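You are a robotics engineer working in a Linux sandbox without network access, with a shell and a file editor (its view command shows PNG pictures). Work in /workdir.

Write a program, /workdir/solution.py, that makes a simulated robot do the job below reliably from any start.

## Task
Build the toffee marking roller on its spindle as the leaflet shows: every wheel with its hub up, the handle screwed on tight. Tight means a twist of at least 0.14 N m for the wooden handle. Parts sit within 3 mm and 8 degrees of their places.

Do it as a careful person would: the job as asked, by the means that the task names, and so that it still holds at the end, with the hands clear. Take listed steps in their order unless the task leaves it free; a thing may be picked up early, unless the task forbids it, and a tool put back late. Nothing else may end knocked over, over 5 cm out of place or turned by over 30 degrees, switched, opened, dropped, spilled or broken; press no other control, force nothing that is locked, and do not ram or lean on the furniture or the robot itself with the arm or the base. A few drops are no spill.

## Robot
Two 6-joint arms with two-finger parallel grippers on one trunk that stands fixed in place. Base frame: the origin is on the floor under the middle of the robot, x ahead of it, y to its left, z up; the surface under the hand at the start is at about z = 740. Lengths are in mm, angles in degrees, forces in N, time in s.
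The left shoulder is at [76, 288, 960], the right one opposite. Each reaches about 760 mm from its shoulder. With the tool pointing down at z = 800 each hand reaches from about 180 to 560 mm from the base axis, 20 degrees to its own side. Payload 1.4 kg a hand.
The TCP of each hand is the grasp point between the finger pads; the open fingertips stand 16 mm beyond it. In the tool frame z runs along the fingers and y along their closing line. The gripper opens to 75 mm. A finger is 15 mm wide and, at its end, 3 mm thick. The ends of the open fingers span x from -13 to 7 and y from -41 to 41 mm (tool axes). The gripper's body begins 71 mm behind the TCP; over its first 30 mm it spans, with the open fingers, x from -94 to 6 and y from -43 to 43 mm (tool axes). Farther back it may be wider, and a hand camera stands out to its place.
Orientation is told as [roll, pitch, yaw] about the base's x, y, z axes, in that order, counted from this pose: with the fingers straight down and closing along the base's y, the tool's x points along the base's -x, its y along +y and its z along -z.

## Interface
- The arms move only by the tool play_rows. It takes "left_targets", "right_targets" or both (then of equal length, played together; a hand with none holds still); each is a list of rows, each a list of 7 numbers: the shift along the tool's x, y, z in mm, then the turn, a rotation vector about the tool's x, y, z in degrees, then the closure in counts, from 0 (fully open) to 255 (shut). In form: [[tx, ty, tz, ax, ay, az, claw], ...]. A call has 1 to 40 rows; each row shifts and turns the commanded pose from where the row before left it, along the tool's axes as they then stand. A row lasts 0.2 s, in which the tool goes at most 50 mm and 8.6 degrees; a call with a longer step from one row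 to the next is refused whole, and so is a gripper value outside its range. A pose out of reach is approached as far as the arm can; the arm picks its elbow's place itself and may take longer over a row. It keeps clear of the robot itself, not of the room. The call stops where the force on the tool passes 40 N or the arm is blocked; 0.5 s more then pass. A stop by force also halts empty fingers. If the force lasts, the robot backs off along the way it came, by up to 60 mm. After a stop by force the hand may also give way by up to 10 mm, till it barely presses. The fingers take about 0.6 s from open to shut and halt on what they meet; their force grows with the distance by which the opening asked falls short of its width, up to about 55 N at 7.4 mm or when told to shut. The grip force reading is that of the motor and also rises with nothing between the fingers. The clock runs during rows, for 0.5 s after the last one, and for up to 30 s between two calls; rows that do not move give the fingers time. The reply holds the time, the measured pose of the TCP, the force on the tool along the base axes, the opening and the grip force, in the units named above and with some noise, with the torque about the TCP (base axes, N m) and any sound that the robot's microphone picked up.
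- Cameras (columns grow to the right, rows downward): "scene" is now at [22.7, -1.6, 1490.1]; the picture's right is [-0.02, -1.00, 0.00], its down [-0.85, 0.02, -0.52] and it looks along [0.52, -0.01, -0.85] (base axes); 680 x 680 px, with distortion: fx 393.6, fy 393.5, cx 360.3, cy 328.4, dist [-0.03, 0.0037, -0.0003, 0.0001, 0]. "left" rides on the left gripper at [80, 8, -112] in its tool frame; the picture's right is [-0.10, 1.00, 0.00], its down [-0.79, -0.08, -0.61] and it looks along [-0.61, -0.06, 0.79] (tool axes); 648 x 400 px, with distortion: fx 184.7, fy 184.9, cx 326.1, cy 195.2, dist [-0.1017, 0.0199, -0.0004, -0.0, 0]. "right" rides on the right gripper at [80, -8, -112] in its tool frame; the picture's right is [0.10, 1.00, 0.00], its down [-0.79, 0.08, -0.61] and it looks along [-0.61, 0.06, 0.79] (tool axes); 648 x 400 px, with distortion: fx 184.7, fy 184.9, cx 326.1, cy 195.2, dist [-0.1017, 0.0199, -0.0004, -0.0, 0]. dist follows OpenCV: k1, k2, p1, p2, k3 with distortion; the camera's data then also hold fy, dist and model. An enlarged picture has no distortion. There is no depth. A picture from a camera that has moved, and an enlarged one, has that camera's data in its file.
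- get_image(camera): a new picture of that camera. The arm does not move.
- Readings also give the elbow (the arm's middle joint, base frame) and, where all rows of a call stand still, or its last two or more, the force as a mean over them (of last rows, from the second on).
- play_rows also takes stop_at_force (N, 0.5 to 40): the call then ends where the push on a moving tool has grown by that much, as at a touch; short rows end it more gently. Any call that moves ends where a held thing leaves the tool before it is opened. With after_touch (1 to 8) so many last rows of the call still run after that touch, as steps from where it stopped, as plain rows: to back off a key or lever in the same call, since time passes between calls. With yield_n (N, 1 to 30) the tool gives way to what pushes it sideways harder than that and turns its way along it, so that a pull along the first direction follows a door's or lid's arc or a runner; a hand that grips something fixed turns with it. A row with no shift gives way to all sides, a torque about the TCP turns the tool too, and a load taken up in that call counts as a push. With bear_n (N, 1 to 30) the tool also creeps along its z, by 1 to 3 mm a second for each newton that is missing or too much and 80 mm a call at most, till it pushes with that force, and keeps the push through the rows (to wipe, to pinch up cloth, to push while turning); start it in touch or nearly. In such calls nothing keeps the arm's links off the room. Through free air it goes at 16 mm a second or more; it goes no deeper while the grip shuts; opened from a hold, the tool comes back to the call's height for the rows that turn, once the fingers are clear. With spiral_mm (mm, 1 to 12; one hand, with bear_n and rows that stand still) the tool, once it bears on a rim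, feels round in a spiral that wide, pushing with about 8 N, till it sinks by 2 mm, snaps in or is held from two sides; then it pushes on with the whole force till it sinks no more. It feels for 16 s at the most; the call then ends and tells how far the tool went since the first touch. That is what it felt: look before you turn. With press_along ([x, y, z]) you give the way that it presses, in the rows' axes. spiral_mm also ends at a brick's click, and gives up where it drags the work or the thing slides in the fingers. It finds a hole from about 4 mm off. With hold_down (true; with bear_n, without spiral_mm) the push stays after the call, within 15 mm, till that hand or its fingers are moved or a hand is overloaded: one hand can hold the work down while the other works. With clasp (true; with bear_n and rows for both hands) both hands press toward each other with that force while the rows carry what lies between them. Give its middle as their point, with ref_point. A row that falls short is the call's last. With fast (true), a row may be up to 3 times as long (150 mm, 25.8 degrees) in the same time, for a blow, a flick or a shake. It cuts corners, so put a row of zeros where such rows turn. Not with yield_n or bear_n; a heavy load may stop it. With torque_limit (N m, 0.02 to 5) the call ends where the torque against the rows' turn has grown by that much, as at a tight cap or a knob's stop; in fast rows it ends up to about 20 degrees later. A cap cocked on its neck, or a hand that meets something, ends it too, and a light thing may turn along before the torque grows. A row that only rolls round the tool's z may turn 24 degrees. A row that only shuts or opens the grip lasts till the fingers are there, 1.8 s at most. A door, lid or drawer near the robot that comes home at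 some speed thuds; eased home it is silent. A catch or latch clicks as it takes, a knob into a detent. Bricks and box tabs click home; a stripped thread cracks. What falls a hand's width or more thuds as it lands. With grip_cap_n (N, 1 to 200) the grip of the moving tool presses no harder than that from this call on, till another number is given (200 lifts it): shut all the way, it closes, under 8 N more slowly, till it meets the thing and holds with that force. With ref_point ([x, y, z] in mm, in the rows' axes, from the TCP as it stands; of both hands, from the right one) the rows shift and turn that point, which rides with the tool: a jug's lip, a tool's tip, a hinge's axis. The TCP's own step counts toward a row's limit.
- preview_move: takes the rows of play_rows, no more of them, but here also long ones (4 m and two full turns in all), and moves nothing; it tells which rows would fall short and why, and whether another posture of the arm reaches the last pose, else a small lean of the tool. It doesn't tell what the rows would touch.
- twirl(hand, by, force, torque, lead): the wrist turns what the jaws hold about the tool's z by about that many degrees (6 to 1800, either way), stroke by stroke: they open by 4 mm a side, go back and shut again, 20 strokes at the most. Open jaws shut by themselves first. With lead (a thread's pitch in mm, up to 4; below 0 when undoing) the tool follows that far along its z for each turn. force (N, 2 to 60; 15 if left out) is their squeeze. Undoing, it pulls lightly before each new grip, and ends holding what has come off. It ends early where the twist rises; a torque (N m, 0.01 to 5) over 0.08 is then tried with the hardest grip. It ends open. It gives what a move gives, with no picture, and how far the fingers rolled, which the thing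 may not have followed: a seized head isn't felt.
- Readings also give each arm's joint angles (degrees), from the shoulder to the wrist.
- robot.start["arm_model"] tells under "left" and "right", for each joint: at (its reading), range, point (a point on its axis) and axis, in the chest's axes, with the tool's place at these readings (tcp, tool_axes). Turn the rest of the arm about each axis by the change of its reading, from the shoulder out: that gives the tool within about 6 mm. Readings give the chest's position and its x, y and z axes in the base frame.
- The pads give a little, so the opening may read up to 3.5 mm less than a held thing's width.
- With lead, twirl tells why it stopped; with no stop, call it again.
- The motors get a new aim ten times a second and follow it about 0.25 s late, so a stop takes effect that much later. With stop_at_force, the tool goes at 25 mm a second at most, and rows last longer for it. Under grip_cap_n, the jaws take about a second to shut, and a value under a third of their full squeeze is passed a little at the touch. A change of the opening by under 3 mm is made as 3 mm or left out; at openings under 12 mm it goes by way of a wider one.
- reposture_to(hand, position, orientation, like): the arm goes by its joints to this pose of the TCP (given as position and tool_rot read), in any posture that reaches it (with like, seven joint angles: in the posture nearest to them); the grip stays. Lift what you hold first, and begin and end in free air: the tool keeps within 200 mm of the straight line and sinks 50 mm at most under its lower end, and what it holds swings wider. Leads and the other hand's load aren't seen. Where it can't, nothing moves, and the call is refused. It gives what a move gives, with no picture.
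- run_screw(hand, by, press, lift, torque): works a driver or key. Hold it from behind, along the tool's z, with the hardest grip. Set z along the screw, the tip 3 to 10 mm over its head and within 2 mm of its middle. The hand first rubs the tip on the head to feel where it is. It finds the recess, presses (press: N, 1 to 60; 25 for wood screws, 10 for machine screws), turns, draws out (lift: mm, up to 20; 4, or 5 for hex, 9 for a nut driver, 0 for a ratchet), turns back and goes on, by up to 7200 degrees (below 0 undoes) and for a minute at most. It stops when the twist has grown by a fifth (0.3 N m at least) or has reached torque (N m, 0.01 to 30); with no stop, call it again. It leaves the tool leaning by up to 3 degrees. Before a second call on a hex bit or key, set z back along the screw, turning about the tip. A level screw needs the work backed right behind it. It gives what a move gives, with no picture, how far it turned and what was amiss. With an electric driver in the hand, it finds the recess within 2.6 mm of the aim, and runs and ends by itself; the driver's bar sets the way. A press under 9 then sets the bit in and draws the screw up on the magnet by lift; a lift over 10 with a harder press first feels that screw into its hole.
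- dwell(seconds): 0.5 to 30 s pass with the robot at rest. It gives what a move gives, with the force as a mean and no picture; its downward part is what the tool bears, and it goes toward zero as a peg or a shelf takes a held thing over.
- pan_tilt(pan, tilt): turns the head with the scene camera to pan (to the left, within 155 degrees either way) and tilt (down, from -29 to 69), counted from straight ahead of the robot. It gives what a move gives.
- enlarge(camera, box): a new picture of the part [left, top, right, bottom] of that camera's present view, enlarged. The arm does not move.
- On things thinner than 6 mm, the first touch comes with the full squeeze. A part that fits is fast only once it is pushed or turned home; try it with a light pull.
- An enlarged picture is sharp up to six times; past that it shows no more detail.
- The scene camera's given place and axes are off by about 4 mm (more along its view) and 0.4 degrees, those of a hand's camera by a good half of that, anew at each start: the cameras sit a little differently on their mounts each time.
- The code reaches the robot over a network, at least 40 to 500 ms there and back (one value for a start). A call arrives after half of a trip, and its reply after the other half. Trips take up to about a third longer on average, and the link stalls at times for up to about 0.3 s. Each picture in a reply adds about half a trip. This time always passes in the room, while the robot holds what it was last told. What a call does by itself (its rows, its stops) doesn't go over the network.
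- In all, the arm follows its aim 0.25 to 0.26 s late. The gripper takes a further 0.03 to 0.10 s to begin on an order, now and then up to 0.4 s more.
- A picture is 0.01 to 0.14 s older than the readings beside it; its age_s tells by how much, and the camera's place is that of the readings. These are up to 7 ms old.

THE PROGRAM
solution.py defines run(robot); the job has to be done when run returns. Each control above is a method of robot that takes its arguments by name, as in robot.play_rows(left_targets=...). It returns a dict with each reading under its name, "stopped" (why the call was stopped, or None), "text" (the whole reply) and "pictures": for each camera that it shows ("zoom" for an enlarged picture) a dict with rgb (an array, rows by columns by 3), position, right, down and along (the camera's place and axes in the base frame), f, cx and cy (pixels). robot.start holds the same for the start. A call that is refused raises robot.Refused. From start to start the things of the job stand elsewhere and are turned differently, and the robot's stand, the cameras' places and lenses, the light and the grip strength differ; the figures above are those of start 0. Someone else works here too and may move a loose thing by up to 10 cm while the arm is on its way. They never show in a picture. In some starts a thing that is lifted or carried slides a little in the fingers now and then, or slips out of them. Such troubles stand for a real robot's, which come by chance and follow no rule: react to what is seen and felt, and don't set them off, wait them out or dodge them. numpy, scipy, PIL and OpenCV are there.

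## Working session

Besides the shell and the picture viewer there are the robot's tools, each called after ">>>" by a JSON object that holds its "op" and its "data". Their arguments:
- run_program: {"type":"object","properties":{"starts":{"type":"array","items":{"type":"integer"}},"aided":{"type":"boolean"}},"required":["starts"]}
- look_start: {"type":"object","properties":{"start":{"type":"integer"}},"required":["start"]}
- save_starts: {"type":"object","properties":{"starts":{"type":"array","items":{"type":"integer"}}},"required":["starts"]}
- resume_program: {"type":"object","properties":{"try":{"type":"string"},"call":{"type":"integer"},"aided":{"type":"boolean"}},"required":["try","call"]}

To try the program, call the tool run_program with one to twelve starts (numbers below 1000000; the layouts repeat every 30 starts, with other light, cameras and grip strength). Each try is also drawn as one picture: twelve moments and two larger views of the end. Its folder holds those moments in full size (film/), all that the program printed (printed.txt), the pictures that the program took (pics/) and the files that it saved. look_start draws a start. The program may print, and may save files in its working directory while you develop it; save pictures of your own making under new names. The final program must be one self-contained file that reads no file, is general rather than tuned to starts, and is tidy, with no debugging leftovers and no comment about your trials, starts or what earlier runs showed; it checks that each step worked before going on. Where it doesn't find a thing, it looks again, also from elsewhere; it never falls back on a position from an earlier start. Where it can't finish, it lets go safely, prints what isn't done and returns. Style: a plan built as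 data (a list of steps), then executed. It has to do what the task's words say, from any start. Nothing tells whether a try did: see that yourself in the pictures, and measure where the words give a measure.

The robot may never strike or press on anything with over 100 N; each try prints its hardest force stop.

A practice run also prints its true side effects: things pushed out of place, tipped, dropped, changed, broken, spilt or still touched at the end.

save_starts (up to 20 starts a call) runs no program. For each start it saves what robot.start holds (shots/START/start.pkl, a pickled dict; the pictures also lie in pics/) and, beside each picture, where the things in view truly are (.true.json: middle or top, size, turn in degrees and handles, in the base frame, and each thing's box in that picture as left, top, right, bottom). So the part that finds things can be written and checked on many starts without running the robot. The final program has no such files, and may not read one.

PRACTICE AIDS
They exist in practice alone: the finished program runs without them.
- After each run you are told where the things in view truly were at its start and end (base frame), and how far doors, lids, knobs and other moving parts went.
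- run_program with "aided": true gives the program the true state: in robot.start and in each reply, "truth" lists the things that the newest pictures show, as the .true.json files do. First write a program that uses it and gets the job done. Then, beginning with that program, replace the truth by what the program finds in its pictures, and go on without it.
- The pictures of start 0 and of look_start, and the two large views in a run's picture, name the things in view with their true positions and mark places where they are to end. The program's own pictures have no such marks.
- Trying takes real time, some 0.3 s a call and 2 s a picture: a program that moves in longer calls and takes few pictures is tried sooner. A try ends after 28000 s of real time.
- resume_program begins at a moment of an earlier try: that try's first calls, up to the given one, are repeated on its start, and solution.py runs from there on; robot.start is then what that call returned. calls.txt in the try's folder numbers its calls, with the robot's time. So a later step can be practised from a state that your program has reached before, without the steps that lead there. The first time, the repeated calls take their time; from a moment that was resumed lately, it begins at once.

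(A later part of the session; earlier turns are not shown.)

```bash
cd /workdir/src; cat a_geometry.py b_camera.py c_estimate.py
```

```text
"""Builds the toffee marking roller on its spindle.

Lengths are in mm and angles in degrees, in the robot's base frame unless said otherwise.
"""
import itertools
import math
from dataclasses import dataclass, field, replace

import cv2
import numpy as np
from scipy.spatial import ConvexHull
from scipy.spatial.distance import cdist
from scipy.spatial.transform import Rotation

# ---------------------------------------------------------------------------------------------
# Geometry and kinematics
# ---------------------------------------------------------------------------------------------

TABLE = 740.0
EYE = np.eye(3)
UP = EYE[2]
SIDE = {"left": 1, "right": -1}
TOOL_DOWN = np.diag([-1.0, 1.0, -1.0])
UPPER_ARM, FOREARM = 264.0, math.hypot(245, 60)
FOREARM_BEND = math.degrees(math.atan2(60, 245))
JOINT_LOW = np.array([-148, -88, FOREARM_BEND, -88, 2, -118.0])
JOINT_HIGH = np.array([173, 118, 175, 88, 178, 118.0])
CORNER = np.array([6.0, 0, 15.7])  # between the fingertips' corners on the camera side, tool axes

norm = np.linalg.norm


def cos_sin(angle):
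    return math.cos(math.radians(angle)), math.sin(math.radians(angle))


def rot_x(angle):
    c, s = cos_sin(angle)
    return np.array([[1, 0, 0], [0, c, -s], [0, s, c]])


def rot_y(angle):
    c, s = cos_sin(angle)
    return np.array([[c, 0, s], [0, 1, 0], [-s, 0, c]])


def rot_z(angle):
    c, s = cos_sin(angle)
    return np.array([[c, -s, 0], [s, c, 0], [0, 0, 1]])


def turn(vector):
    return cv2.Rodrigues(np.radians(np.asarray(vector, float)))[0]


def turn_of(axes):
    return Rotation.from_matrix(axes).as_rotvec(degrees=True)


def heading(vector):
    return math.degrees(math.atan2(vector[1], vector[0]))


def wrap(angle):
    return (angle + 180) % 360 - 180


def tool_axes(azimuth, tilt):
    """Fingers leaning by tilt from straight down towards azimuth, closing level, camera below."""
    return rot_z(azimuth) @ rot_y(-tilt) @ TOOL_DOWN


def shoulder(hand):
    return np.array([60.0, 300.0 * SIDE[hand], 960.0])


def chain(hand, q):
    """TCP, tool axes, and a point on each joint's axis with that axis."""
    mirror = -SIDE[hand]
    base = rot_z(mirror * q[0])
    upper = base @ rot_y(q[1])
    fore = upper @ rot_y(q[2] - 90)
    wrist = fore @ rot_y(q[3] - 90)
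    hand_axes = wrist @ rot_x(mirror * (90 - q[4])) @ rot_z(-mirror * q[5])
    links = [shoulder(hand), 20 * base[:, 0], UPPER_ARM * upper[:, 2], fore @ (245, 0, 60),
             -74 * wrist[:, 2], hand_axes @ (-44, 0, -166.3)]
    points = np.cumsum(links, axis=0)
    axes = [mirror * UP, *[base[:, 1]] * 3, -mirror * wrist[:, 0], -mirror * hand_axes[:, 2]]
    return points[5], hand_axes @ TOOL_DOWN, points[[0, 1, 2, 3, 4, 4]], np.array(axes)


def forward(hand, q):
    return chain(hand, q)[:2]


def inverse(hand, tcp, axes):
    """Joint angles for a tool pose, or None where it is too far."""
    mirror = -SIDE[hand]
    wrist = tcp + axes @ (-44, 0, -166.3) - shoulder(hand)
    swing = heading(wrist)
    local = rot_z(-swing) @ axes @ TOOL_DOWN
    pitch = heading((local[2, 2], local[0, 2]))
    rest = rot_y(-pitch) @ local
    c, s = cos_sin(pitch)
    out, up = math.hypot(wrist[0], wrist[1]) - 20 + 74 * s, wrist[2] + 74 * c
    cosine = (out ** 2 + up ** 2 - UPPER_ARM ** 2 - FOREARM ** 2) / (2 * UPPER_ARM * FOREARM)
    if abs(cosine) > 0.999:
        return None
    bend = math.degrees(math.acos(cosine))
    c, s = cos_sin(bend)
    lift = heading((up, out)) - heading((UPPER_ARM + FOREARM * c, FOREARM * s))
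    elbow = bend + FOREARM_BEND
    return np.array([mirror * swing, lift, elbow, pitch + 180 - lift - elbow,
                     90 - mirror * heading((rest[2, 2], -rest[1, 2])),
                     -mirror * heading((rest[0, 0], -rest[0, 1]))])


def margin(q):
    """Degrees to the nearest joint limit."""
    return -99.0 if q is None else min((q - JOINT_LOW).min(), (JOINT_HIGH - q).min())


def gravity_load(hand, q):
    """Rough torque of the arm's own weight on each joint (N m)."""
    tcp, axes, points, joint_axes = chain(hand, q)
    places = np.array([(points[1] + points[2]) / 2, (points[2] + points[3]) / 2, points[4],
                       tcp + axes @ (-30, 0, -110)])
    masses = np.array([1.0, 0.9, 0.5, 0.9]) * (np.arange(6)[:, None] <= (1, 2, 3, 5))
    lever = masses @ places - masses.sum(1, keepdims=True) * points
    return 0.00981 * (lever[:, 0] * joint_axes[:, 1] - lever[:, 1] * joint_axes[:, 0])

# ---------------------------------------------------------------------------------------------
# Pictures and outline fitting
# ---------------------------------------------------------------------------------------------


class View:
    """A picture with its camera; the axes' columns are right, down and along."""

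    def __init__(self, camera, picture):
        self.camera, self.rgb = camera, np.asarray(picture["rgb"])
        self.position = np.array(picture["position"], float)
        axes = np.array([picture[key] for key in ("right", "down", "along")], float).T
        self.axes = turn(turn_of(axes))
        self.given = self.position, self.axes
        self.focal = np.array([picture["f"], picture.get("fy", picture["f"])], float)
        self.centre = np.array([picture["cx"], picture["cy"]], float)
        self.radial = np.array(picture.get("dist", (0, 0)), float)[:2]
        self.size = np.array(self.rgb.shape[1::-1])
        self.joints = self.tool = self.tensor = self.noise = None

    def stretch(self, flat):
        square = (flat ** 2).sum(-1, keepdims=True).clip(0, 4)
        return 1 + self.radial[0] * square + self.radial[1] * square ** 2

    def project(self, points, pose=None):
        position, axes = pose or (self.position, self.axes)
        local = (np.asarray(points, float) - position) @ axes
        flat = local[..., :2] / np.maximum(local[..., 2:], 1.0)
        return flat * self.stretch(flat) * self.focal + self.centre

    def ray(self, pixels):
        flat = bent = (np.asarray(pixels, float) - self.centre) / self.focal
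        for _ in range(12):
            flat = bent / self.stretch(flat)
        return np.concatenate([flat, np.ones_like(flat[..., :1])], -1) @ self.axes.T

    def at_height(self, pixels, z):
        ray = self.ray(pixels)
        return self.position + ray * (z - self.position[2]) / np.minimum(ray[..., 2:], -1e-3)

    def inside(self, pixels, border=3):
        return ((pixels > border) & (pixels < self.size - 1 - border)).all(-1)

    def scale(self, point):
        """Pixels per mm at a point."""
        return self.focal[0] / max((point - self.position) @ self.axes[:, 2], 1.0)

    def cover(self, screens):
        """The mask of what the screens hide."""
        mask = np.zeros(self.rgb.shape[:2], np.uint8)
        for solid, axes, origin, grow in screens:
            hull = cv2.convexHull(self.project(solid.points @ axes.T + origin).clip(-9000, 9000).round().astype(np.int32))
            cv2.fillConvexPoly(mask, hull, 1)
            cv2.polylines(mask, [hull], True, 1, 1 + round(2 * grow * min(self.scale(origin), 10)))
        return mask > 0

    def contrast(self, pixels, normals):
        """Strength of edges across the normals at the pixels (points by trials by 2)."""
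        if self.tensor is None:
            smooth = cv2.GaussianBlur(self.rgb.astype(np.float32), (0, 0), 1.0)
            gx, gy = cv2.Sobel(smooth, -1, 1, 0) / 8, cv2.Sobel(smooth, -1, 0, 1) / 8
            self.tensor = np.dstack([(gx * gx).mean(2), (gx * gy).mean(2), (gy * gy).mean(2)])
            self.noise = math.sqrt(np.percentile(self.tensor[..., 0] + self.tensor[..., 2], 30))
        t = cv2.remap(self.tensor, pixels.astype(np.float32), None, cv2.INTER_CUBIC)
        nx, ny = normals[:, :1], normals[:, 1:]
        across = t[..., 0] * nx * nx + 2 * t[..., 1] * nx * ny + t[..., 2] * ny * ny
        return np.sqrt(np.maximum(2.5 * across - 1.5 * (t[..., 0] + t[..., 2]), 0))

    def trust(self, contrast):
        return contrast ** 2 / (contrast ** 2 + max(2.5, 3 * self.noise) ** 2)

    def slide(self, pixels, normals, reach):
        """The shift of an outline that lays it best on edges."""
        every = max(1, len(pixels) // 90)
        pixels, normals, best = pixels[::every], normals[::every], np.zeros(2)
        for span, step in ((reach, 1.0 if reach < 25 else 2.0), (2, 0.5)):
            line = np.arange(-span, span + step / 2, step)
            shifts = best + np.stack(np.meshgrid(line, line), -1).reshape(-1, 2)
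            strength = self.contrast(pixels[:, None] + shifts, normals)
            best = shifts[self.trust(strength).mean(0).argmax()]
        return best

    def snap(self, pixels, normals, reach):
        """Distance along each normal to the edge nearby, and the trust in it."""
        steps = np.arange(-reach, reach + 0.01, 0.5)
        strength = self.contrast(pixels[:, None] + steps[:, None] * normals[:, None], normals)
        middle = strength[:, 1:-1]
        peak = (middle >= strength[:, :-2]) & (middle > strength[:, 2:])
        merit = np.sqrt(middle) * self.trust(middle) * peak / (1 + 2 * (steps[1:-1] / reach) ** 2)
        row, column = np.arange(len(pixels)), merit.argmax(1)
        before, at, after = (strength[row, column + k] for k in range(3))
        offset = steps[column + 1] + 0.25 * (before - after) / np.minimum(before - 2 * at + after, -1e-6)
        found = peak[row, column]
        return np.where(found, offset, 0), self.trust(at) * found


def circle(radius, z, count=36):
    angles = np.arange(count) * 2 * np.pi / count
    return np.c_[radius * np.cos(angles), radius * np.sin(angles), np.full(count, z)]


class Solid:
    """A convex body."""

    def __init__(self, *point_sets):
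        self.points = np.vstack(point_sets).astype(float)
        self.planes = np.unique(ConvexHull(self.points).equations.round(5), axis=0)

    def hides(self, points, eye, grow):
        normals, offsets = self.planes[:, :3], self.planes[:, 3]
        rate = (eye - points) @ normals.T
        crossing = (grow - points @ normals.T - offsets) / np.where(abs(rate) < 1e-9, 1e-9, rate)
        enter = np.where(rate < 0, crossing, 0).max(1).clip(0)
        return enter < np.where(rate >= 0, crossing, 1).min(1).clip(None, 1)


def lathe(*profile):
    return Solid(*[circle(radius, z) for radius, z in profile])


def cuboid(xs, ys, zs):
    return Solid(list(itertools.product(xs, ys, zs)))


@dataclass
class Shape:
    """Convex solids; rims are circles (radius, z, facing up or down, is a hole) on their faces."""
    solids: list
    rims: list = field(default_factory=list)

    def __post_init__(self):
        self.points = np.vstack([solid.points for solid in self.solids])

    def outline(self, view, axes, origin, screens=()):
        """Points on the edges in sight (own frame), their picture normals, and the share in sight."""
        def pixels(points):
            return view.project(points @ axes.T + origin)

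        eye = axes.T @ (view.position - origin)
        starts, ends = [], []
        for solid in self.solids:
            hull = cv2.convexHull(pixels(solid.points).astype(np.float32), returnPoints=False)
            starts.append(solid.points[hull[:, 0]])
            ends.append(np.roll(starts[-1], -1, 0))
        for radius, z, facing, hole in self.rims:
            if (eye[2] - z) * facing > 0.1 * norm(eye):
                ring = circle(radius, z)
                keep = hole | (ring[:, :2] @ eye[:2] > radius ** 2)
                starts.append(ring[keep])
                ends.append(np.roll(ring, -1, 0)[keep])
        starts, ends = np.vstack(starts), np.vstack(ends)
        along = pixels(ends) - pixels(starts)
        length = norm(along, axis=1) + 1e-9
        total = np.r_[0, np.cumsum(length)]
        marks = np.arange(0.5, total[-1], np.clip(total[-1] / 80, 1.5, max(4, total[-1] / 500)))
        piece = np.searchsorted(total, marks) - 1
        points = starts[piece] + (ends - starts)[piece] * ((marks - total[piece]) / length[piece])[:, None]
        normals = along[piece, ::-1] * (1, -1) / length[piece, None]
        own = ~np.any([solid.hides(points, eye, -0.25) for solid in self.solids], axis=0)
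        seen = own & view.inside(pixels(points))
        placed = points @ axes.T + origin
        for solid, its_axes, its_origin, grow in screens:
            seen &= ~solid.hides((placed - its_origin) @ its_axes, (view.position - its_origin) @ its_axes, grow)
        return points[seen], normals[seen], seen.sum() / max(1, own.sum())

    def screens(self, axes, origin, grow=1.0):
        return [(solid, axes, origin, grow) for solid in self.solids]


@dataclass
class Fit:
    """Fitted parameters, the share of the outline on edges and the share of it in sight."""
    values: np.ndarray
    score: float
    seen: float
    spread: np.ndarray


def fit_outline(views, shape, place, sigma, values=None, screens=(), reaches=(5, 3, 2, 2)):
    """Fits place(values) -> (axes, origin) to the edges in the views; sigma is the prior about 0."""
    sigma = np.array(sigma, float)
    values = np.zeros(len(sigma)) if values is None else np.array(values, float)
    for reach in reaches:
        poses = [place(values + step) for step in np.vstack([0 * sigma, 0.05 * np.eye(len(sigma))])]
        slopes, offsets, trusts, seen = [], [], [], 0
        for view in views:
            points, normals, share = shape.outline(view, *poses[0], screens)
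            if len(points) >= 6:
                pixels = np.array([view.project(points @ axes.T + origin) for axes, origin in poses])
                offset, trust = view.snap(pixels[0], normals, reach)
                slopes.append(((pixels[1:] - pixels[0]) * normals).sum(2).T / 0.05)
                offsets.append(offset)
                trusts.append(trust)
                seen = max(seen, share)
        if not slopes:
            return Fit(values, 0.0, 0.0, sigma)
        slope, offset, trust = np.vstack(slopes), np.concatenate(offsets), np.concatenate(trusts)
        step = 0 * sigma
        for _ in range(5):
            weight = trust / (1 + ((offset - slope @ step) / (0.3 * reach)) ** 2) / 1.5 ** 2
            normal = slope.T @ (slope * weight[:, None]) + np.diag(sigma ** -2)
            step = np.linalg.solve(normal, slope.T @ (weight * offset) - values / sigma ** 2)
        values = values + step
    score = np.mean(trust * np.exp(-0.5 * ((offset - slope @ step) / 1.2) ** 2))
    return Fit(values, score, seen, np.sqrt(np.diag(np.linalg.inv(normal))))


def locate(view, shape, axes, origin, reach, screens=(), depth=0.01):
    """Looks for a shape within reach (mm) of a pose; the fit's values are its origin.

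    Depth is how far it may be off along the line of sight.
    """
    sight = (origin - view.position) / norm(origin - view.position)
    frame = np.c_[view.axes[:, :2], sight]
    points, normals, _ = shape.outline(view, axes, origin, screens)
    if len(points) < 6:
        return Fit(origin, 0.0, 0.0, np.full(3, reach))
    scale = view.scale(origin)
    shift = view.slide(view.project(points @ axes.T + origin), normals, reach * scale) / scale
    fit = fit_outline([view], shape, lambda x: (axes, origin + frame @ x), (50, 50, depth), [*shift, 0],
                      screens, (5, 3, 2, 2) if scale > 2.5 else (3, 2, 2))
    fit.values = origin + frame @ fit.values
    return fit



def grid_around(centre, reach_x, reach_y, step):
    """Points on a level grid, rows by columns by 3."""
    xs, ys = (np.arange(-reach, reach + step / 2, step) for reach in (reach_x, reach_y))
    return np.stack(np.meshgrid(xs, ys, [0.0], indexing="ij"), -1)[:, :, 0] + centre


def sweep(view, shape, axes, grid, screens=()):
    """The share of a shape's outline that lies on edges, with its origin at each point of a grid."""
    points, normals, _ = shape.outline(view, axes, grid.mean((0, 1)), screens)
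    every = max(1, len(points) // 50)
    votes = [view.trust(view.contrast(view.project(grid + axes @ point), normal[None]))
             for point, normal in zip(points[::every], normals[::every])]
    return np.mean(votes or [0 * grid[..., 0]], axis=0)


def peak(scores):
    return np.unravel_index(scores.argmax(), scores.shape)
# ---------------------------------------------------------------------------------------------
# Self-calibration: one Kalman filter over the errors of arms and cameras and the places of things
# ---------------------------------------------------------------------------------------------

SAG = np.array([0, 0.03, 0.23, 0.4, 0.3, 0.3])  # degrees per N m that the readings miss
SAG_SPREAD = np.array([0.001, 0.08, 0.12, 0.2, 0.3, 0.3])
BACKLASH = np.array([0.1, 0.06, 0.06, 0.1, 0.15, 0.15])


def pose_of(reading, hand):
    roll, pitch, yaw = reading[hand + "_tool_rot"]
    return np.array(reading[hand + "_position"], float), rot_z(yaw) @ rot_y(pitch) @ rot_x(roll) @ TOOL_DOWN


@dataclass
class Sighting:
    """A point seen at a pixel: above the named place at a height, or fixed in the tool's axes."""
    name: object
    offset: np.ndarray
    pixel: np.ndarray
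    sigma: float


class Estimate:
    def __init__(self, start):
        self.mean, self.cov, self.slots, self.mounts = np.zeros(0), np.zeros((0, 0)), {}, {}
        self.add("scene", np.zeros(6), [0.3] * 3 + [3, 3, 4.5])
        for hand in SIDE:
            tcp, axes = pose_of(start, hand)
            view = View(hand, start["pictures"][hand])
            self.mounts[hand] = (view.position - tcp) @ axes, axes.T @ view.axes
            self.add((hand, "camera"), np.zeros(6), [0.25] * 3 + [2.2, 2.2, 4])
            self.add((hand, "zero"), np.zeros(6), [1.5] * 6)
            self.add((hand, "sag"), SAG, SAG_SPREAD)
            self.add((hand, "play"), np.zeros(6), BACKLASH)

    def add(self, name, mean, sigma):
        """Adds unknowns, or forgets what was known of them."""
        if name not in self.slots:
            self.slots[name] = slice(len(self.mean), len(self.mean) + len(mean))
            self.mean, self.cov = np.pad(self.mean, (0, len(mean))), np.pad(self.cov, (0, len(mean)))
        slot = self.slots[name]
        self.cov[slot, :] = self.cov[:, slot] = 0
        self.mean[slot], self.cov[slot, slot] = mean, np.diag(np.square(sigma))

    def get(self, name, state=None):
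        return (self.mean if state is None else state)[self.slots[name]]

    def place(self, name, height=0.0):
        return np.array([*self.get(name), TABLE + height])

    def joint_error(self, hand, q, state=None):
        return self.get((hand, "zero"), state) + self.get((hand, "sag"), state) * gravity_load(hand, q)

    def tool(self, hand, q):
        """The true tool pose at a reading of the joints."""
        return forward(hand, q + self.joint_error(hand, q))

    def reading_for(self, hand, q):
        """The reading at which the joints truly stand at q."""
        return q - self.joint_error(hand, q - self.joint_error(hand, q))

    def view(self, camera, picture):
        """A picture with its camera's pose corrected."""
        view = View(camera, picture)
        if camera in SIDE:
            offset, mount = self.mounts[camera]
            axes = view.axes @ mount.T
            view.joints = inverse(camera, view.position - axes @ offset, axes)
            self.add((camera, "play"), np.zeros(6), BACKLASH)
        self.correct(view)
        return view

    def poses(self, view, state=None):
        """The poses of the view's camera and of the tool that carries it."""
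        if view.camera == "scene":
            error, (position, axes) = self.get("scene", state), view.given
            return (position + axes @ error[3:], axes @ turn(error[:3])), None
        hand, error = view.camera, self.get((view.camera, "camera"), state)
        q = view.joints + self.joint_error(hand, view.joints, state) + self.get((hand, "play"), state)
        (tcp, axes), (offset, mount) = forward(hand, q), self.mounts[hand]
        return (tcp + axes @ (offset + mount @ error[3:]), axes @ mount @ turn(error[:3])), (tcp, axes)

    def correct(self, view):
        (view.position, view.axes), view.tool = self.poses(view)

    def predict(self, view, sightings, state):
        """Pixels of the sightings' points, and their slopes with respect to the state."""
        def pixels(trial):
            camera, tool = self.poses(view, trial)
            return view.project([tool[0] + tool[1] @ s.offset if s.name == "tool"
                                 else np.array([*self.get(s.name, trial), TABLE]) + s.offset
                                 for s in sightings], camera).ravel()

        names = {s.name for s in sightings} - {"tool"}
        names |= {name for name in self.slots if view.camera in (name, name[0])}
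        expected = pixels(state)
        slopes = np.zeros((len(expected), len(state)))
        for name in names:
            for index in range(len(state))[self.slots[name]]:
                trial = state.copy()
                trial[index] += 1e-3
                slopes[:, index] = (pixels(trial) - expected) / 1e-3
        return expected, slopes

    def learn(self, view, sightings):
        """Takes in sightings, leaving out those that do not agree; gives the ones it kept."""
        while sightings:
            seen = np.concatenate([s.pixel for s in sightings])
            noise = np.repeat([s.sigma ** 2 for s in sightings], 2)
            state = self.mean
            for _ in range(3):
                expected, slopes = self.predict(view, sightings, state)
                surprise = seen - expected + slopes @ (state - self.mean)
                weight = np.linalg.inv(slopes @ self.cov @ slopes.T + np.diag(noise))
                gain = self.cov @ slopes.T @ weight
                state = self.mean + gain @ surprise
            misfit = ((weight @ surprise) ** 2 / np.diag(weight)).reshape(-1, 2).sum(1)
            if misfit.max() < 20:
                cov = self.cov - gain @ slopes @ self.cov
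                self.mean, self.cov = state, (cov + cov.T) / 2
                self.correct(view)
                break
            sightings = [s for s, value in zip(sightings, misfit) if value < misfit.max()]
        return sightings

    def match(self, view, options):
        """The largest agreeing choice of one sighting from each list of options."""
        options = [choices for choices in options if choices]
        if not options:
            return []
        expected, slopes = self.predict(view, [choices[0] for choices in options], self.mean)
        expected, prior = expected.reshape(-1, 2), slopes @ self.cov @ slopes.T
        pairs = [(index, s) for index, choices in enumerate(options) for s in choices]

        def grow(index, sighting):
            mean, cov, chosen, merit = expected.copy(), prior.copy(), {}, 0.0

            def spread(i, s):
                return cov[2 * i:2 * i + 2, 2 * i:2 * i + 2] + s.sigma ** 2 * np.eye(2)

            def misfit(i, s):
                return (s.pixel - mean[i]) @ np.linalg.solve(spread(i, s), s.pixel - mean[i])

            while misfit(index, sighting) < 20:
                merit += 25 - misfit(index, sighting)
                chosen[index] = sighting
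                columns = cov[:, 2 * index:2 * index + 2]
                gain = columns @ np.linalg.inv(spread(index, sighting))
                mean += (gain @ (sighting.pixel - mean[index])).reshape(-1, 2)
                cov -= gain @ columns.T
                rest = [pair for pair in pairs if pair[0] not in chosen]
                if not rest:
                    break
                index, sighting = min(rest, key=lambda pair: misfit(*pair))
            return merit, list(chosen.values())

        return max((grow(*pair) for pair in pairs), key=lambda result: result[0])[1]
```

```bash
cd /workdir/src; cat d_things.py e_finding.py
```

```text
# ---------------------------------------------------------------------------------------------
# The things of the job and how they look
# ---------------------------------------------------------------------------------------------

HEIGHT = {"wheel": 14, "red": 26, "blue": 14, "collar": 11, "handle": 82}
RADIUS = {"wheel": 29, "red": 12, "blue": 12, "collar": 16, "handle": 14}
FLANGE, TIP = 94.0, 270.0  # of the spindle, above the table
TABLE_TOP = np.array([(-240, -425), (460, 425)])  # its corners, from the spindle


def ring(kind):
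    radius, height = RADIUS[kind], HEIGHT[kind]
    return Shape([lathe((radius, 0), (radius, height))],
                 [(radius, height, 1, False), (5.8, height, 1, True), (radius, 0, -1, False), (5.8, 0, -1, True)])


def rounded_square(half, fillet, z):
    corners = circle(fillet, z, 16) @ rot_z(11.25).T
    return corners + np.sign(corners) * (half - fillet, half - fillet, 0)


SHAPES = {
    "wheel": Shape([lathe((28.7, 1), (28.7, 3)), lathe((12, 3), (12, 14))],
                   [(12, 14, 1, False), (5.8, 14, 1, True), (5.8, 0, -1, True)]),
    "red": ring("red"),
    "blue": ring("blue"),
    "collar": ring("collar"),
    "handle": Shape([lathe((11, 0), (11, 18)), Solid(rounded_square(12, 4, 18), rounded_square(12, 4, 82))],
                    [(11, 0, -1, False), (5.2, 0, -1, True)]),
}
ROD = lathe((5, FLANGE), (5, TIP - 1.2), (3.8, TIP))
UPPER_ROD = Shape([lathe((5, -150), (5, -1.2), (3.8, 0))])  # from its tip
STAND = Shape([cuboid((-35, 35), (-35, 35), (0, 58.5)), cuboid((-12, 12), (-57.5, 57.5), (0, 4.5)),
               cuboid((-11.5, 11.5), (-11.5, 11.5), (58, 88)), lathe((16, 87.5), (16, FLANGE)), ROD],
              [(16, FLANGE, 1, False)])
SHEET = Shape([cuboid((0, 1), (-210, 210), (5, 302))])
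PANELS = [((120 - 80 * column, 200 - 80 * column), (185 - 86.5 * row, 271.5 - 86.5 * row))
          for row in range(2) for column in range(5)]
LEAFLET = Shape(SHEET.solids + [cuboid((-1, 0), ys, zs) for ys, zs in PANELS[::2]])
LEAFLET_LEAN = rot_y(29)


def resting_pose(kind, place, yaw):
    """Axes and foot of a part at a place on the table: upright, or lying with its top towards yaw."""
    if yaw is None:
        return EYE, place
    axes = rot_z(yaw) @ rot_y(90)
    return axes, place + UP * min(RADIUS[kind], 12) - axes[:, 2] * HEIGHT[kind] / 2


def colour_masks(rgb):
    """Masks of the coloured materials, balanced on the bright greys of the picture."""
    image = rgb.astype(np.float32) + 1
    grey, top = image.mean(2), image.max(2)
    pale = (grey > np.percentile(grey, 45)) & (image.min(2) > 0.65 * top) & (top < 250)
    white = np.median(image[pale], axis=0) if pale.any() else np.full(3, 180, np.float32)
    hue, saturation, value = cv2.split(cv2.cvtColor(cv2.GaussianBlur(image / white, (0, 0), 0.7), cv2.COLOR_RGB2HSV))
    vivid = (saturation > 0.33) & (saturation * value > 0.08)
    return {"wheel": vivid & (hue > 35) & (hue < 62), "handle": vivid & (hue > 15) & (hue <= 35),
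            "red": vivid & ((hue < 12) | (hue > 335)), "blue": vivid & (hue > 195) & (hue < 240)}


def centre_and_area(pixels):
    moments = cv2.moments(cv2.convexHull(pixels.astype(np.float32)))
    area = max(moments["m00"], 1e-6)
    return np.array([moments["m10"], moments["m01"]]) / area, area


def blobs(mask, least=12):
    """Centre and area of each patch of a mask."""
    mask = cv2.morphologyEx(mask.astype(np.uint8), cv2.MORPH_CLOSE, np.ones((3, 3)))
    contours = cv2.findContours(mask, cv2.RETR_EXTERNAL, cv2.CHAIN_APPROX_NONE)[0]
    return [centre_and_area(np.vstack([contour[:, 0] + step for step in ((.5, 0), (-.5, 0), (0, .5), (0, -.5))]))
            for contour in contours if cv2.contourArea(contour) >= least]


def finger(side, opening):
    """The tip and the root of a finger, in tool axes."""
    def section(z, far, thickness):
        return [(x, side * (opening / 2 + y), z) for x in (6, far) for y in (0.26, thickness)]

    return (Solid(section(15.7, -6, 3.0), section(-8, -25, 7.2)),
            Solid(section(-7, -25, 7.2), section(-50, -62, 32)))


def finger_screens(tool, opening, grow=1.0):
    return [(solid, tool[1], tool[0], grow) for side in (-1, 1) for solid in finger(side, opening)]
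# ---------------------------------------------------------------------------------------------
# Finding things in a picture
# ---------------------------------------------------------------------------------------------


@dataclass(eq=False)
class Find:
    """A part seen at a place on the table; yaw is None where it stands upright."""
    kind: str
    place: np.ndarray
    yaw: object
    score: float

    @property
    def pose(self):
        return resting_pose(self.kind, self.place, self.yaw)


def sample(image, pixels):
    return cv2.remap(image.astype(np.float32), pixels.astype(np.float32), None, cv2.INTER_LINEAR)


def best_places(grid, scores, count, apart):
    for _ in range(count):
        place = grid[peak(scores)]
        scores = scores * (norm(grid - place, axis=2) > apart)
        yield place


def guess_stand(view):
    """Places of dark blocks with bright table to both of their sides, the likeliest first."""
    grid = grid_around(np.array([520, 0, TABLE]), 300, 340, 4)
    grey = sample(cv2.blur(view.rgb.mean(2), (3, 3)), view.project(grid + 16 * UP))
    beside = cv2.blur(grey, (5, 15))
    scores = np.minimum(beside[:, :-40], beside[:, 40:]) / (cv2.blur(grey, (15, 15))[:, 20:-20] + 5)
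    return best_places(grid[:, 20:-20], scores, 3, 60)


def fit_stand(view, grid, screens=()):
    """Fits the stand near a grid's points, allowing for a camera that is a little off: score and pose."""
    origin = grid[peak(sweep(view, STAND, EYE, grid, screens))]

    def place(values):
        return turn(values[3:]), origin + values[:3]

    fit = fit_outline([view], STAND, place, (6, 6, 4, 1, 1, 3), screens=screens, reaches=(8, 6, 4, 3, 2, 2))
    return fit.score, place(fit.values)


def side_grid(view, origin, reach_across, reach_up, step):
    """Points on an upright grid that faces the view."""
    return origin + grid_around(0, reach_across, reach_up, step) @ side_axes(view, origin).T


def side_axes(view, point):
    """Columns: level across the line of sight to a point, up, and level along that line."""
    return rot_z(heading(point - view.position))[:, [1, 2, 0]]


def fit_from_side(view, shape, axes, origin, reach_across, reach_up, screens):
    """Fits an upright thing; the values are its shifts across and up, and its lean to the side."""
    frame, grid = side_axes(view, origin), side_grid(view, origin, reach_across, reach_up, 1.5 / view.scale(origin))
    scores = sweep(view, shape, axes, grid, screens) - 0.004 * norm(grid - origin, axis=2)
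    shift = (grid[peak(scores)] - origin) @ frame

    def place(values):
        return turn(-values[2] * frame[:, 2]) @ axes, origin + frame[:, :2] @ values[:2]

    return fit_outline([view], shape, place, (reach_across, reach_up + 0.3, 3), (*shift[:2], 0), screens)


def sweep_leaflet(view, shape, grid, yaws):
    """The place and yaw at which the leaflet fits best."""
    scores = np.array([sweep(view, shape, rot_z(yaw) @ LEAFLET_LEAN, grid) for yaw in yaws])
    best = peak(scores)
    return grid[best[1:]], yaws[best[0]]


def spacers_shown(view, axes, origin):
    """The colours of the spacers that the leaflet's steps add, or None where one is not clear."""
    masks, colours = colour_masks(view.rgb), []
    for ys, zs in PANELS[2::2]:
        y, z = np.meshgrid(np.arange(ys[0] - 10, ys[1]), np.arange(zs[1] - 45, zs[1] + 5))
        pixels = view.project(np.dstack([0 * y, y, z]) @ axes.T + origin)
        (less, _), (more, colour) = sorted((sample(masks[kind], pixels).sum(), kind) for kind in ("red", "blue"))
        if more < 60 + 3 * less:
            return None
        colours.append(colour)
    return colours


def fit_part(view, kind, guess, yaws, reach, screens):
    """The best fit of a part near a place on the table, starting from each of some yaws."""
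    grid = grid_around(guess, reach, reach, max(reach / 20, 1.5 / view.scale(guess)))
    scores = []
    for yaw in yaws:
        axes, foot = resting_pose(kind, np.zeros(3), yaw)
        scores.append(sweep(view, SHAPES[kind], axes, grid + foot, screens))
    best = peak(np.array(scores))

    def find(values, score=0.0):
        yaw = yaws[best[0]]
        return Find(kind, grid[best[1:]] + (*values[:2], 0), yaw if yaw is None else yaw + values[2], score)

    fit = fit_outline([view], SHAPES[kind], lambda values: find(values).pose, (10, 10, 10), screens=screens)
    return find(fit.values, fit.score if fit.seen > 0.2 else 0.0)


def colour_share(view, masks, hidden, find):
    """How much of a found part shows its own colours."""
    body, *others = (view.cover([screen]) for screen in SHAPES[find.kind].screens(*find.pose, 0)[::-1])
    if find.kind == "collar":
        return 1 - np.any(list(masks.values()), axis=0)[body].mean()
    patches = [(masks[find.kind], body & ~hidden)] + [(masks["wheel"], other & ~body & ~hidden) for other in others]
    return min([mask[patch].mean() for mask, patch in patches if patch.sum() > 0.04 * body.sum()] or [0.0])


def filled(mask):
    mask = cv2.morphologyEx(mask.astype(np.uint8), cv2.MORPH_CLOSE, np.ones((3, 3)))
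    return cv2.drawContours(mask, cv2.findContours(mask, cv2.RETR_EXTERNAL, cv2.CHAIN_APPROX_NONE)[0], -1, 1, -1) > 0


def looks_right(view, find, screens):
    masks = {kind: filled(mask) for kind, mask in colour_masks(view.rgb).items()}
    return find.score > 0.3 and colour_share(view, masks, view.cover(screens), find) > 0.5


def long_ways(view, mask, place):
    """Both headings along the stretch of a mask around a place."""
    spots = view.at_height(np.argwhere(mask)[:, ::-1], TABLE + 14)[:, :2]
    spots = spots[norm(spots - place[:2], axis=1) < 60]
    along = heading(np.linalg.eigh(np.cov(spots.T))[1][:, 1])
    return along, along + 180


def coloured_parts(view, on_table, screens):
    """Wheels, spacers and the handle: patches of their colours that their outlines fit."""
    masks = {kind: filled(mask) for kind, mask in colour_masks(view.rgb).items()}
    hidden, finds = view.cover(screens), []
    for kind in ("handle", "wheel", "red", "blue"):
        open_patches = masks[kind] & ~hidden
        for _ in range(14):
            depth = cv2.distanceTransform(open_patches.astype(np.uint8), cv2.DIST_L2, 3)
            pixel = peak(depth)[::-1]
            guess = view.at_height(pixel, TABLE + 10) - 10 * UP
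            if depth.max() < max(2, 2.5 * view.scale(guess)):
                break
            tries = []
            if on_table(guess) and kind == "handle":
                tries = [fit_part(view, kind, guess, way + np.arange(-18, 19, 6), 36, screens)
                         for way in long_ways(view, open_patches, guess)]
            elif on_table(guess):
                tries = [fit_part(view, kind, guess, [None], RADIUS[kind], screens)]
            tries = [find for find in tries if find.score > 0.25 and colour_share(view, masks, hidden, find) > 0.65]
            open_patches &= norm(np.indices(depth.shape).T - pixel, axis=2).T > 2 * depth.max()
            if tries:
                finds.append(max(tries, key=lambda find: find.score))
                screens = [*screens, *SHAPES[kind].screens(*finds[-1].pose, 2)]
                hidden = view.cover(screens)
                open_patches &= ~hidden
    return finds


def grey_parts(view, on_table, screens, middle, reach):
    """The collar: its outline is tried all over the table."""
    grid = grid_around(middle, reach, reach, 2.5)
    pixels = view.project(grid + 5 * UP)
    hidden = view.cover(screens)
    scores = sweep(view, SHAPES["collar"], EYE, grid) * on_table(grid) * (sample(~hidden, pixels) > 0.5)
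    masks, finds = colour_masks(view.rgb), []
    for guess in best_places(grid, scores, 6, 20):
        find = fit_part(view, "collar", guess, [None], 4, screens)
        if find.score > 0.45 and colour_share(view, masks, hidden, find) > 0.8:
            finds.append(find)
    return sorted(finds, key=lambda find: -find.score)[:1]
```

```bash
cd /workdir/src; cat f_motion.py g_bench.py
```

```text
# ---------------------------------------------------------------------------------------------
# Keeping clear, finding routes and moving the soft arms
# ---------------------------------------------------------------------------------------------

LEAST_STEP = np.array([0.12, 0.35, 0.28, 0.5, 0.45, 0.33])  # of a joint that breaks loose
JOINT_SETS = [list(chosen) for count in range(1, 7) for chosen in itertools.combinations(range(6), count)]
ROBOT_BOXES = [((-70, -412, 850), (163, 412, 900)), ((-90, -110, 0), (110, 110, 900)), ((-75, -55, 0), (35, 55, 1600))]


class Trouble(Exception):
    """A step did not work out."""


class Stopped(Trouble):
    """The robot ended a move early."""


def friction(hand, q):
    """How far a command leads a sliding joint either way, and the middle of that dead band."""
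    load = gravity_load(hand, q)
    band = (0.36, 0.29, 0.16, 1.09, 1.1, 0.86) + abs(load) * (0, 0.144, 0.157, 0.18, 0, 0)
    return band, load * (0, -0.027, -0.05, 0, 0, 0)


def hand_balls(hand, opening):
    """Balls (x, y, z, radius) that cover the gripper and its camera, in tool axes."""
    balls = [(x, y, -76, 17) for x in (-11, -44, -77) for y in (-29, 0, 29)]
    balls += [(-44, 0, -105, 34), (-44, 0, -140, 34), (-80, 0, -98, 22), (89, 8 * SIDE[hand], -123, 20)]
    balls += [(x, 8 * SIDE[hand], -122, 8) for x in (0, 15, 30, 45, 60)]
    balls += [(x, side * (opening / 2 + y), z, radius) for side in (-1, 1) for x, y, z, radius in (
        (0, 0, 10, 5), (-2, 1, -4, 8), (-14, 1, -8, 8), (-4, 6, -22, 11), (-24, 4, -24, 10), (-6, 18, -48, 15),
        (-28, 14, -48, 15), (-54, 6, -50, 14), (-80, 2, -54, 13))]
    return np.array(balls, float)


def arm_balls(hand, q, tool_balls):
    """Balls that cover the arm and what rides on its tool, in the base frame."""
    tcp, axes, (_, top, elbow, wrist, cuff, _), joint_axes = chain(hand, q)
    out = np.cross(cuff - wrist, joint_axes[1]) / 74
    links = [(*top + (elbow - top) * t, 46) for t in (0.6, 0.8)] + [(*elbow, 58)]
    links += [(*elbow + (wrist - elbow) * t, 48 - 10 * t) for t in (0.2, 0.4, 0.6, 0.8)]
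    links += [(*wrist, 44), (*cuff, 40), (*cuff + 55 * out, 42), (*wrist + 30 * out, 40)]
    return np.vstack([np.c_[tool_balls[:, :3] @ axes.T + tcp, tool_balls[:, 3]], links])


def signed_distance(beyond):
    return norm(np.maximum(beyond, 0), axis=-1) + np.minimum(beyond.max(-1), 0)


class Room:
    """Boxes (low and high corner), turned slabs and upright posts (x, y, radius, top) to keep clear of."""

    def __init__(self, boxes=(), posts=(), slabs=()):
        self.boxes = np.array([*ROBOT_BOXES, *boxes], float)
        self.posts = np.array(posts, float).reshape(-1, 4)
        self.slabs = list(slabs)

    def gaps(self, balls):
        points = balls[:, None, :3]
        gaps = [signed_distance(np.maximum(self.boxes[:, 0] - points, points - self.boxes[:, 1]))]
        radial = norm(points[..., :2] - self.posts[:, :2], axis=-1) - self.posts[:, 2]
        gaps.append(signed_distance(np.stack([radial, points[..., 2] - self.posts[:, 3]], -1)))
        gaps += [signed_distance(abs((points - centre) @ axes) - half) for centre, axes, half in self.slabs]
        return np.hstack(gaps).min(1) - balls[:, 3]


def straight_path(hand, start, tcp, axes):
    """Joint angles along the tool's straight way to a pose, or None where the arm cannot follow."""
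    tcp0, axes0 = forward(hand, start)
    spin = turn_of(axes @ axes0.T)
    count = max(1, math.ceil(max(norm(tcp - tcp0) / 12, norm(spin) / 3)))
    path = [start]
    for share in np.arange(1, count + 1) / count:
        q = inverse(hand, tcp0 + (tcp - tcp0) * share, turn(spin * share) @ axes0)
        if margin(q) < min(4, margin(start) - 0.1) or abs(q - path[-1]).max() > 12:
            return None
        path.append(q)
    return path[1:]


def joint_path(start, goal):
    count = max(1, math.ceil(abs(goal - start).max() / 2.5))
    return list(np.linspace(start, goal, count + 1)[1:])


def find_route(hand, start, goal, gap, wanted=22):
    """A path that keeps the wanted gap, less so only near its two ends; None if there is none."""
    ends = [(forward(hand, q)[0], gap(q)) for q in (start, goal)]

    def free(q):
        tcp = forward(hand, q)[0]
        return gap(q) >= min(wanted, *[room - 1.5 + 0.15 * norm(tcp - end) for end, room in ends])

    def leg(first, last):
        for path in (straight_path(hand, first, *forward(hand, last)), joint_path(first, last)):
            if path and all(map(free, path[::-1][::2])):
                return path
        return None

    if path := leg(start, goal):
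        return path
    random = np.random.default_rng(0)
    vias = [start + (goal - start) * random.uniform(-0.1, 1.1) + random.normal(size=6) * random.uniform(4, 28)
            for _ in range(500)]
    vias = sorted((q for q in vias if margin(q) > 6 and gap(q) > wanted),
                  key=lambda q: norm(q - start) + norm(q - goal))
    heads, tails = [], []
    for via in vias[:150]:
        head, tail = leg(start, via), leg(via, goal)
        if head and tail:
            return head + tail
        heads += [head] if head else []
        tails += [(via, tail)] if tail else []
    for head, (via, tail) in itertools.product(heads[:14], tails[:14]):
        if middle := leg(head[-1], via):
            return head + middle + tail
    return None


class Link:
    """The robot with its latest readings."""

    def __init__(self, robot):
        self.robot, self.reading = robot, robot.start

    def call(self, control, **arguments):
        try:
            reply = getattr(self.robot, control)(**arguments)
        except self.robot.Refused as refusal:
            raise Trouble(f"{control} was refused: {refusal}") from refusal
        if "left_position" in reply:
            self.reading = reply
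        return reply


class Arm:
    """One arm. Paths and poses are true ones; only `read` and `command` are in the motors' terms."""

    def __init__(self, hand, link, estimate):
        self.hand, self.link, self.estimate = hand, link, estimate
        self.command, self.claw, self.hold = None, 0, None

    @property
    def read(self):
        return inverse(self.hand, *pose_of(self.link.reading, self.hand))

    @property
    def joints(self):
        return self.read + self.estimate.joint_error(self.hand, self.read)

    @property
    def tool(self):
        return forward(self.hand, self.joints)

    @property
    def opening(self):
        return self.link.reading[self.hand + "_width"]

    def point(self, offset):
        tcp, axes = self.tool
        return tcp + axes @ offset

    def tool_balls(self):
        balls = hand_balls(self.hand, self.opening)
        return np.vstack([balls, self.hold.balls]) if self.hold else balls

    def fingers(self, grow=1.0):
        return finger_screens(self.tool, self.opening, grow)

    def anchor(self):
        """Sets the command to where the arm stands, so that rows count from a known pose."""
        here = self.read
        tcp, axes = forward(self.hand, here)
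        angles = Rotation.from_matrix(axes @ TOOL_DOWN).as_euler("xyz", degrees=True)
        self.link.call("reposture_to", hand=self.hand, position=tcp.tolist(), orientation=angles.tolist())
        self.command = here

    def strain(self):
        """How far the command leads each joint, in dead bands."""
        if self.command is None:
            self.anchor()
        band, middle = friction(self.hand, self.read)
        return (self.command - self.read - middle) / band

    def leading(self, reading, strain):
        band, middle = friction(self.hand, reading)
        return reading + middle + strain * band

    def play(self, commands, still=0, **options):
        """Runs through commanded joint angles; raises Trouble where it does not get to their end."""
        if self.command is None:
            self.anchor()
        commands, rows = [self.command, *commands], []
        for before, after in zip(commands, commands[1:]):
            (tcp0, axes0), (tcp, axes) = forward(self.hand, before), forward(self.hand, after)
            spin = turn_of(axes0.T @ axes)
            count = max(1, math.ceil(max(norm(tcp - tcp0) / 48, norm(spin) / 8.4)))
            rows += [[*((tcp - tcp0) @ axes0 @ turn(spin * k / count) / count).tolist(),
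                      *(spin / count).tolist(), self.claw] for k in range(count)]
        rows += [[0] * 6 + [self.claw]] * still
        self.command = None
        for first in range(0, len(rows), 40):
            reply = self.link.call("play_rows", **{self.hand + "_targets": rows[first:first + 40]}, **options)
            if reply["stopped"]:
                self.command = self.read if "now the measured one" in reply["stopped"] else None
                raise Stopped(reply["stopped"])
            if any("out of reach" in key for key in reply):
                raise Trouble(f"the {self.hand} arm fell short")
        self.command = commands[-1]

    def follow(self, path, every=1):
        """Follows a path, slowly near its ends, with the command leading each joint by its friction."""
        strain, commands = self.strain().clip(-1, 1), []
        readings = [self.read] + [self.estimate.reading_for(self.hand, q) for q in path]
        for before, after in zip(readings, readings[1:]):
            strain = (strain + 6 * (after - before)).clip(-1, 1)
            commands.append(self.leading(after, strain))
        self.play([command for index, command in enumerate(commands)
                   if index % every == 0 or not 2 < index < len(commands) - 4], still=2)

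    def glide(self, *poses):
        """Goes straight from one tool pose to the next."""
        path = [self.joints]
        for pose in poses:
            leg = straight_path(self.hand, path[-1], *pose)
            if leg is None:
                raise Trouble(f"the {self.hand} arm cannot go straight there")
            path += leg
        self.follow(path[1:])

    def grip(self, opening, **options):
        self.claw = int(round(255 * (1 - opening / 75)))
        self.play([], still=1, **options)

    def settle(self, pose, offset, within, lean=1.0, tries=14):
        """Nudges the joints towards a tool pose till a point of the tool is in place; tells whether it is.

        Joints stick and slip, so each nudge uses the few of them that promise the least error.
        """
        target, axes = pose[0] + pose[1] @ offset, pose[1]
        weights = 1 / np.array([*within, lean, lean, 3 * lean])
        pushed, boldness = np.zeros(6), np.full(6, 0.75)
        for attempt in range(tries + 1):
            tcp, now, points, joint_axes = chain(self.hand, self.joints)
            point = tcp + now @ offset
            error = np.r_[target - point, turn_of(axes @ now.T)] * weights
            if abs(error).max() < 1 or attempt == tries:
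                self.relax()
                return abs(error).max() < 1
            slopes = np.c_[np.radians(np.cross(joint_axes, point - points)), joint_axes].T * weights[:, None]

            def outcome(chosen):
                part, least, step = slopes[:, chosen], LEAST_STEP[chosen], np.zeros(6)
                step[chosen] = wish = np.linalg.solve(part.T @ part + 0.02 * np.eye(len(chosen)), part.T @ error)
                likely = np.sign(wish) * np.maximum(abs(wish), 0.85 * least)
                return norm(error - part @ likely) ** 2 + norm(part * least / 3) ** 2, step

            step = min(map(outcome, JOINT_SETS), key=lambda result: result[0])[1]
            way, strain, band = np.sign(step), self.strain(), friction(self.hand, self.read)[0]
            boldness[way * pushed < 0] *= 0.6
            wanted, fresh = abs(step) / band, boldness + abs(step) / band
            further = way * strain + np.maximum(0.6 * wanted, 0.4 * LEAST_STEP / band)
            push = np.where(way == pushed, further, fresh).clip(None, wanted + 2)
            command = self.leading(self.read, np.where(way, way * push, strain.clip(-0.35, 0.35)))
            self.play([(self.command + 3 * command) / 4, command], still=1)
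            pushed = way

    def relax(self):
        """Takes the strain off the joints, so that they do not creep."""
        self.play([self.leading(self.read, self.strain().clip(-0.3, 0.3))])
# ---------------------------------------------------------------------------------------------
# What is known of the bench, and how it is kept up to date
# ---------------------------------------------------------------------------------------------

STOCK = {"wheel": 5, "red": 2, "blue": 2, "collar": 1, "handle": 1}
FURNITURE = np.array([  # keep-out boxes around the table, from the foot of the stand
    ((-325, 455, -800), (900, 2000, 1800)), ((-390, 490, -800), (0, 560, 1800)),
    ((60, -2000, -800), (900, -470, 190)), ((470, -2000, -800), (3000, 2000, 1800)),
    ((-35, -35, 0), (35, 35, 59)), ((-13, -58, 0), (13, 58, 8))])


@dataclass(eq=False)
class Part:
    """A loose part; the estimate keeps its place under its name. Yaw is None where it stands upright."""
    name: str
    kind: str
    yaw: object

    @property
    def middle(self):
        axes, foot = resting_pose(self.kind, np.zeros(3), self.yaw)
        return foot + axes[:, 2] * HEIGHT[self.kind] / 2


def corners(centre, half):
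    return centre + np.array(list(itertools.product((-1, 1), repeat=3))) * half


class Bench:
    def __init__(self, link, estimate):
        self.link, self.estimate = link, estimate
        self.lenses = {camera: View(camera, picture) for camera, picture in link.reading["pictures"].items()}
        self.parts, self.stack, self.leaflet, self.serial = [], [], None, itertools.count()

    @property
    def stand(self):
        return self.estimate.place("spindle")

    @property
    def tip(self):
        return self.estimate.place("spindle", TIP)

    @property
    def seat(self):
        """Height above the table at which the next part comes to rest."""
        return FLANGE + sum(HEIGHT[kind] for kind in self.stack)

    def place(self, part):
        return self.estimate.place(part.name)

    def pose(self, part):
        return resting_pose(part.kind, self.place(part), part.yaw)

    def on_table(self, points, border=0):
        offset = points[..., :2] - self.stand[:2]
        return ((offset > TABLE_TOP[0] + border) & (offset < TABLE_TOP[1] - border)).all(-1)

    def missing(self):
        """The kinds of which fewer are known than the job needs."""
        known = [part.kind for part in self.parts] + self.stack
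        return [kind for kind, count in STOCK.items() if known.count(kind) < count]

    def stack_screens(self, grow):
        seats = np.cumsum([FLANGE] + [HEIGHT[kind] for kind in self.stack])
        return [screen for kind, seat in zip(self.stack, seats)
                for screen in SHAPES[kind].screens(EYE, self.stand + seat * UP, grow)]

    def fixed_screens(self, grow=3.0):
        return STAND.screens(EYE, self.stand, grow) + self.stack_screens(grow) + SHEET.screens(*self.leaflet, grow)

    def part_screens(self, skip=None):
        return [screen for part in self.parts if part is not skip
                for screen in SHAPES[part.kind].screens(*self.pose(part), 2.0)]

    def room(self, skip=None, table=True, spindle=True):
        """What an arm has to keep clear of."""
        stand, (axes, origin) = self.stand, self.leaflet
        boxes = [*FURNITURE + stand] + table * [np.c_[TABLE_TOP, (-60, 0)] + stand]
        slabs = [(origin + axes @ (50, 0, 150), axes, (55, 215, 158))]
        posts = [(*stand[:2], 17, TABLE + FLANGE)]
        if spindle:
            posts += [(*stand[:2], 6, TABLE + TIP), (*stand[:2], 30 if self.stack else 6, TABLE + self.seat)]
        for part in self.parts:
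            radius, height, place = RADIUS[part.kind], HEIGHT[part.kind], self.place(part)
            if part is not skip and part.yaw is None:
                posts.append((*place[:2], radius, TABLE + height))
            elif part is not skip:
                slabs.append((place + part.middle, self.pose(part)[0], (radius, radius, height / 2)))
        return Room(boxes, posts, slabs)

    def picture(self, camera):
        picture = self.link.call("get_image", camera=camera)["pictures"][camera]
        self.lenses[camera] = View(camera, picture)
        return self.estimate.view(camera, picture)

    def zoom(self, camera, points):
        """An enlarged picture that holds some points."""
        lens = self.lenses[camera]
        if camera in SIDE:
            lens.joints = inverse(camera, *pose_of(self.link.reading, camera))
        self.estimate.correct(lens)
        pixels = lens.project(points)
        low, high = pixels.min(0).clip(0, lens.size), pixels.max(0).clip(0, lens.size)
        size = np.maximum(high - low, lens.size / 5.5)
        low = ((low + high - size) / 2).clip(0, lens.size - size)
        high = low + size
        reply = self.link.call("enlarge", camera=camera, box=[int(value) for value in (*low, *high)])
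        return self.estimate.view(camera, reply["pictures"]["zoom"])

    def learn_stand(self, view, axes, origin):
        return self.estimate.learn(view, [
            Sighting("spindle", height * UP, view.project(origin + height * axes[:, 2]),
                     blur * view.scale(origin + height * UP)) for height, blur in ((30, 0.4), (TIP, 0.8))])

    def find_stand(self):
        for guess in guess_stand(self.picture("scene")):
            view = self.zoom("scene", corners(guess + 140 * UP, (60, 80, 145)))
            score, (axes, origin) = fit_stand(view, grid_around(guess, 36, 30, 1.2))
            if score > 0.5:
                self.estimate.add("spindle", origin[:2], (30, 30))
                self.learn_stand(view, axes, origin)
                return True
        return False

    def read_leaflet(self):
        """Finds the leaflet behind the stand and gives the colours of its spacers, or None."""
        grid = grid_around(self.stand + (220, 0, 0), 90, 300, 6)
        origin, yaw = sweep_leaflet(self.picture("scene"), SHEET, grid, np.arange(-18, 19, 3))
        view = self.zoom("scene", corners(origin + (70, 0, 130), (110, 240, 140)))
        origin, yaw = sweep_leaflet(view, LEAFLET, grid_around(origin, 50, 16, 2), yaw + np.arange(-4, 5))
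        self.leaflet = rot_z(yaw) @ LEAFLET_LEAN, origin
        return spacers_shown(view, *self.leaflet)

    def sighting(self, view, part, place, blur=0.3):
        return Sighting(part.name, part.middle, view.project(place + part.middle), 0.3 + blur * view.scale(place))

    def note(self, view, find):
        """The known part that a find is, or else a new one."""
        for part in self.parts:
            if part.kind == find.kind and norm(self.place(part) - find.place) < 7:
                part.yaw = find.yaw
                return part
        part = Part(f"{find.kind} {next(self.serial)}", find.kind, find.yaw)
        self.estimate.add(part.name, find.place[:2], (30, 30))
        self.estimate.learn(view, [self.sighting(view, part, find.place)])
        self.parts.append(part)
        return part

    def scan(self, camera, middle, reach, screens=()):
        """Looks at a square of the table; gives the parts seen, and forgets those that are plainly gone."""
        view = self.zoom(camera, corners(middle, (reach, reach, 0)))
        screens = [*screens, *self.fixed_screens()]
        finds = coloured_parts(view, self.on_table, screens)
        screens += [screen for find in finds for screen in SHAPES[find.kind].screens(*find.pose, 2)]
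        if "collar" not in self.stack:
            finds += grey_parts(view, self.on_table, screens, middle, reach + 20)
        seen = [self.note(view, find) for find in finds]
        for kind, count in STOCK.items():
            unseen = [part for part in self.parts if part.kind == kind and part not in seen]
            unseen.sort(key=lambda part: -SHAPES[kind].outline(view, *self.pose(part), screens)[2])
            excess = sum(part.kind == kind for part in self.parts) + self.stack.count(kind) - count
            self.parts = [part for part in self.parts if part not in unseen[:max(excess, 0)]]
        return seen

    def take_bearings(self, view):
        """Learns from all the coloured parts that a hand's wide picture shows; gives their number."""
        masks = colour_masks(view.rgb)
        patches, options = {kind: blobs(masks[kind]) for kind in ("wheel", "red", "blue")}, []
        for part in self.parts:
            axes, foot = self.pose(part)
            if part.kind in patches and (foot - view.position) @ view.axes[:, 2] > 0.4 * norm(foot - view.position):
                centre, area = centre_and_area(view.project(SHAPES[part.kind].points @ axes.T + foot))
                bias = view.project(self.place(part) + part.middle) - centre
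                options.append([Sighting(part.name, part.middle, spot + bias, 0.5) for spot, size in patches[part.kind]
                                if 0.8 < size / area < 1.35 and norm(spot - centre) < 50])
        return len(self.estimate.learn(view, self.estimate.match(view, options)))
```

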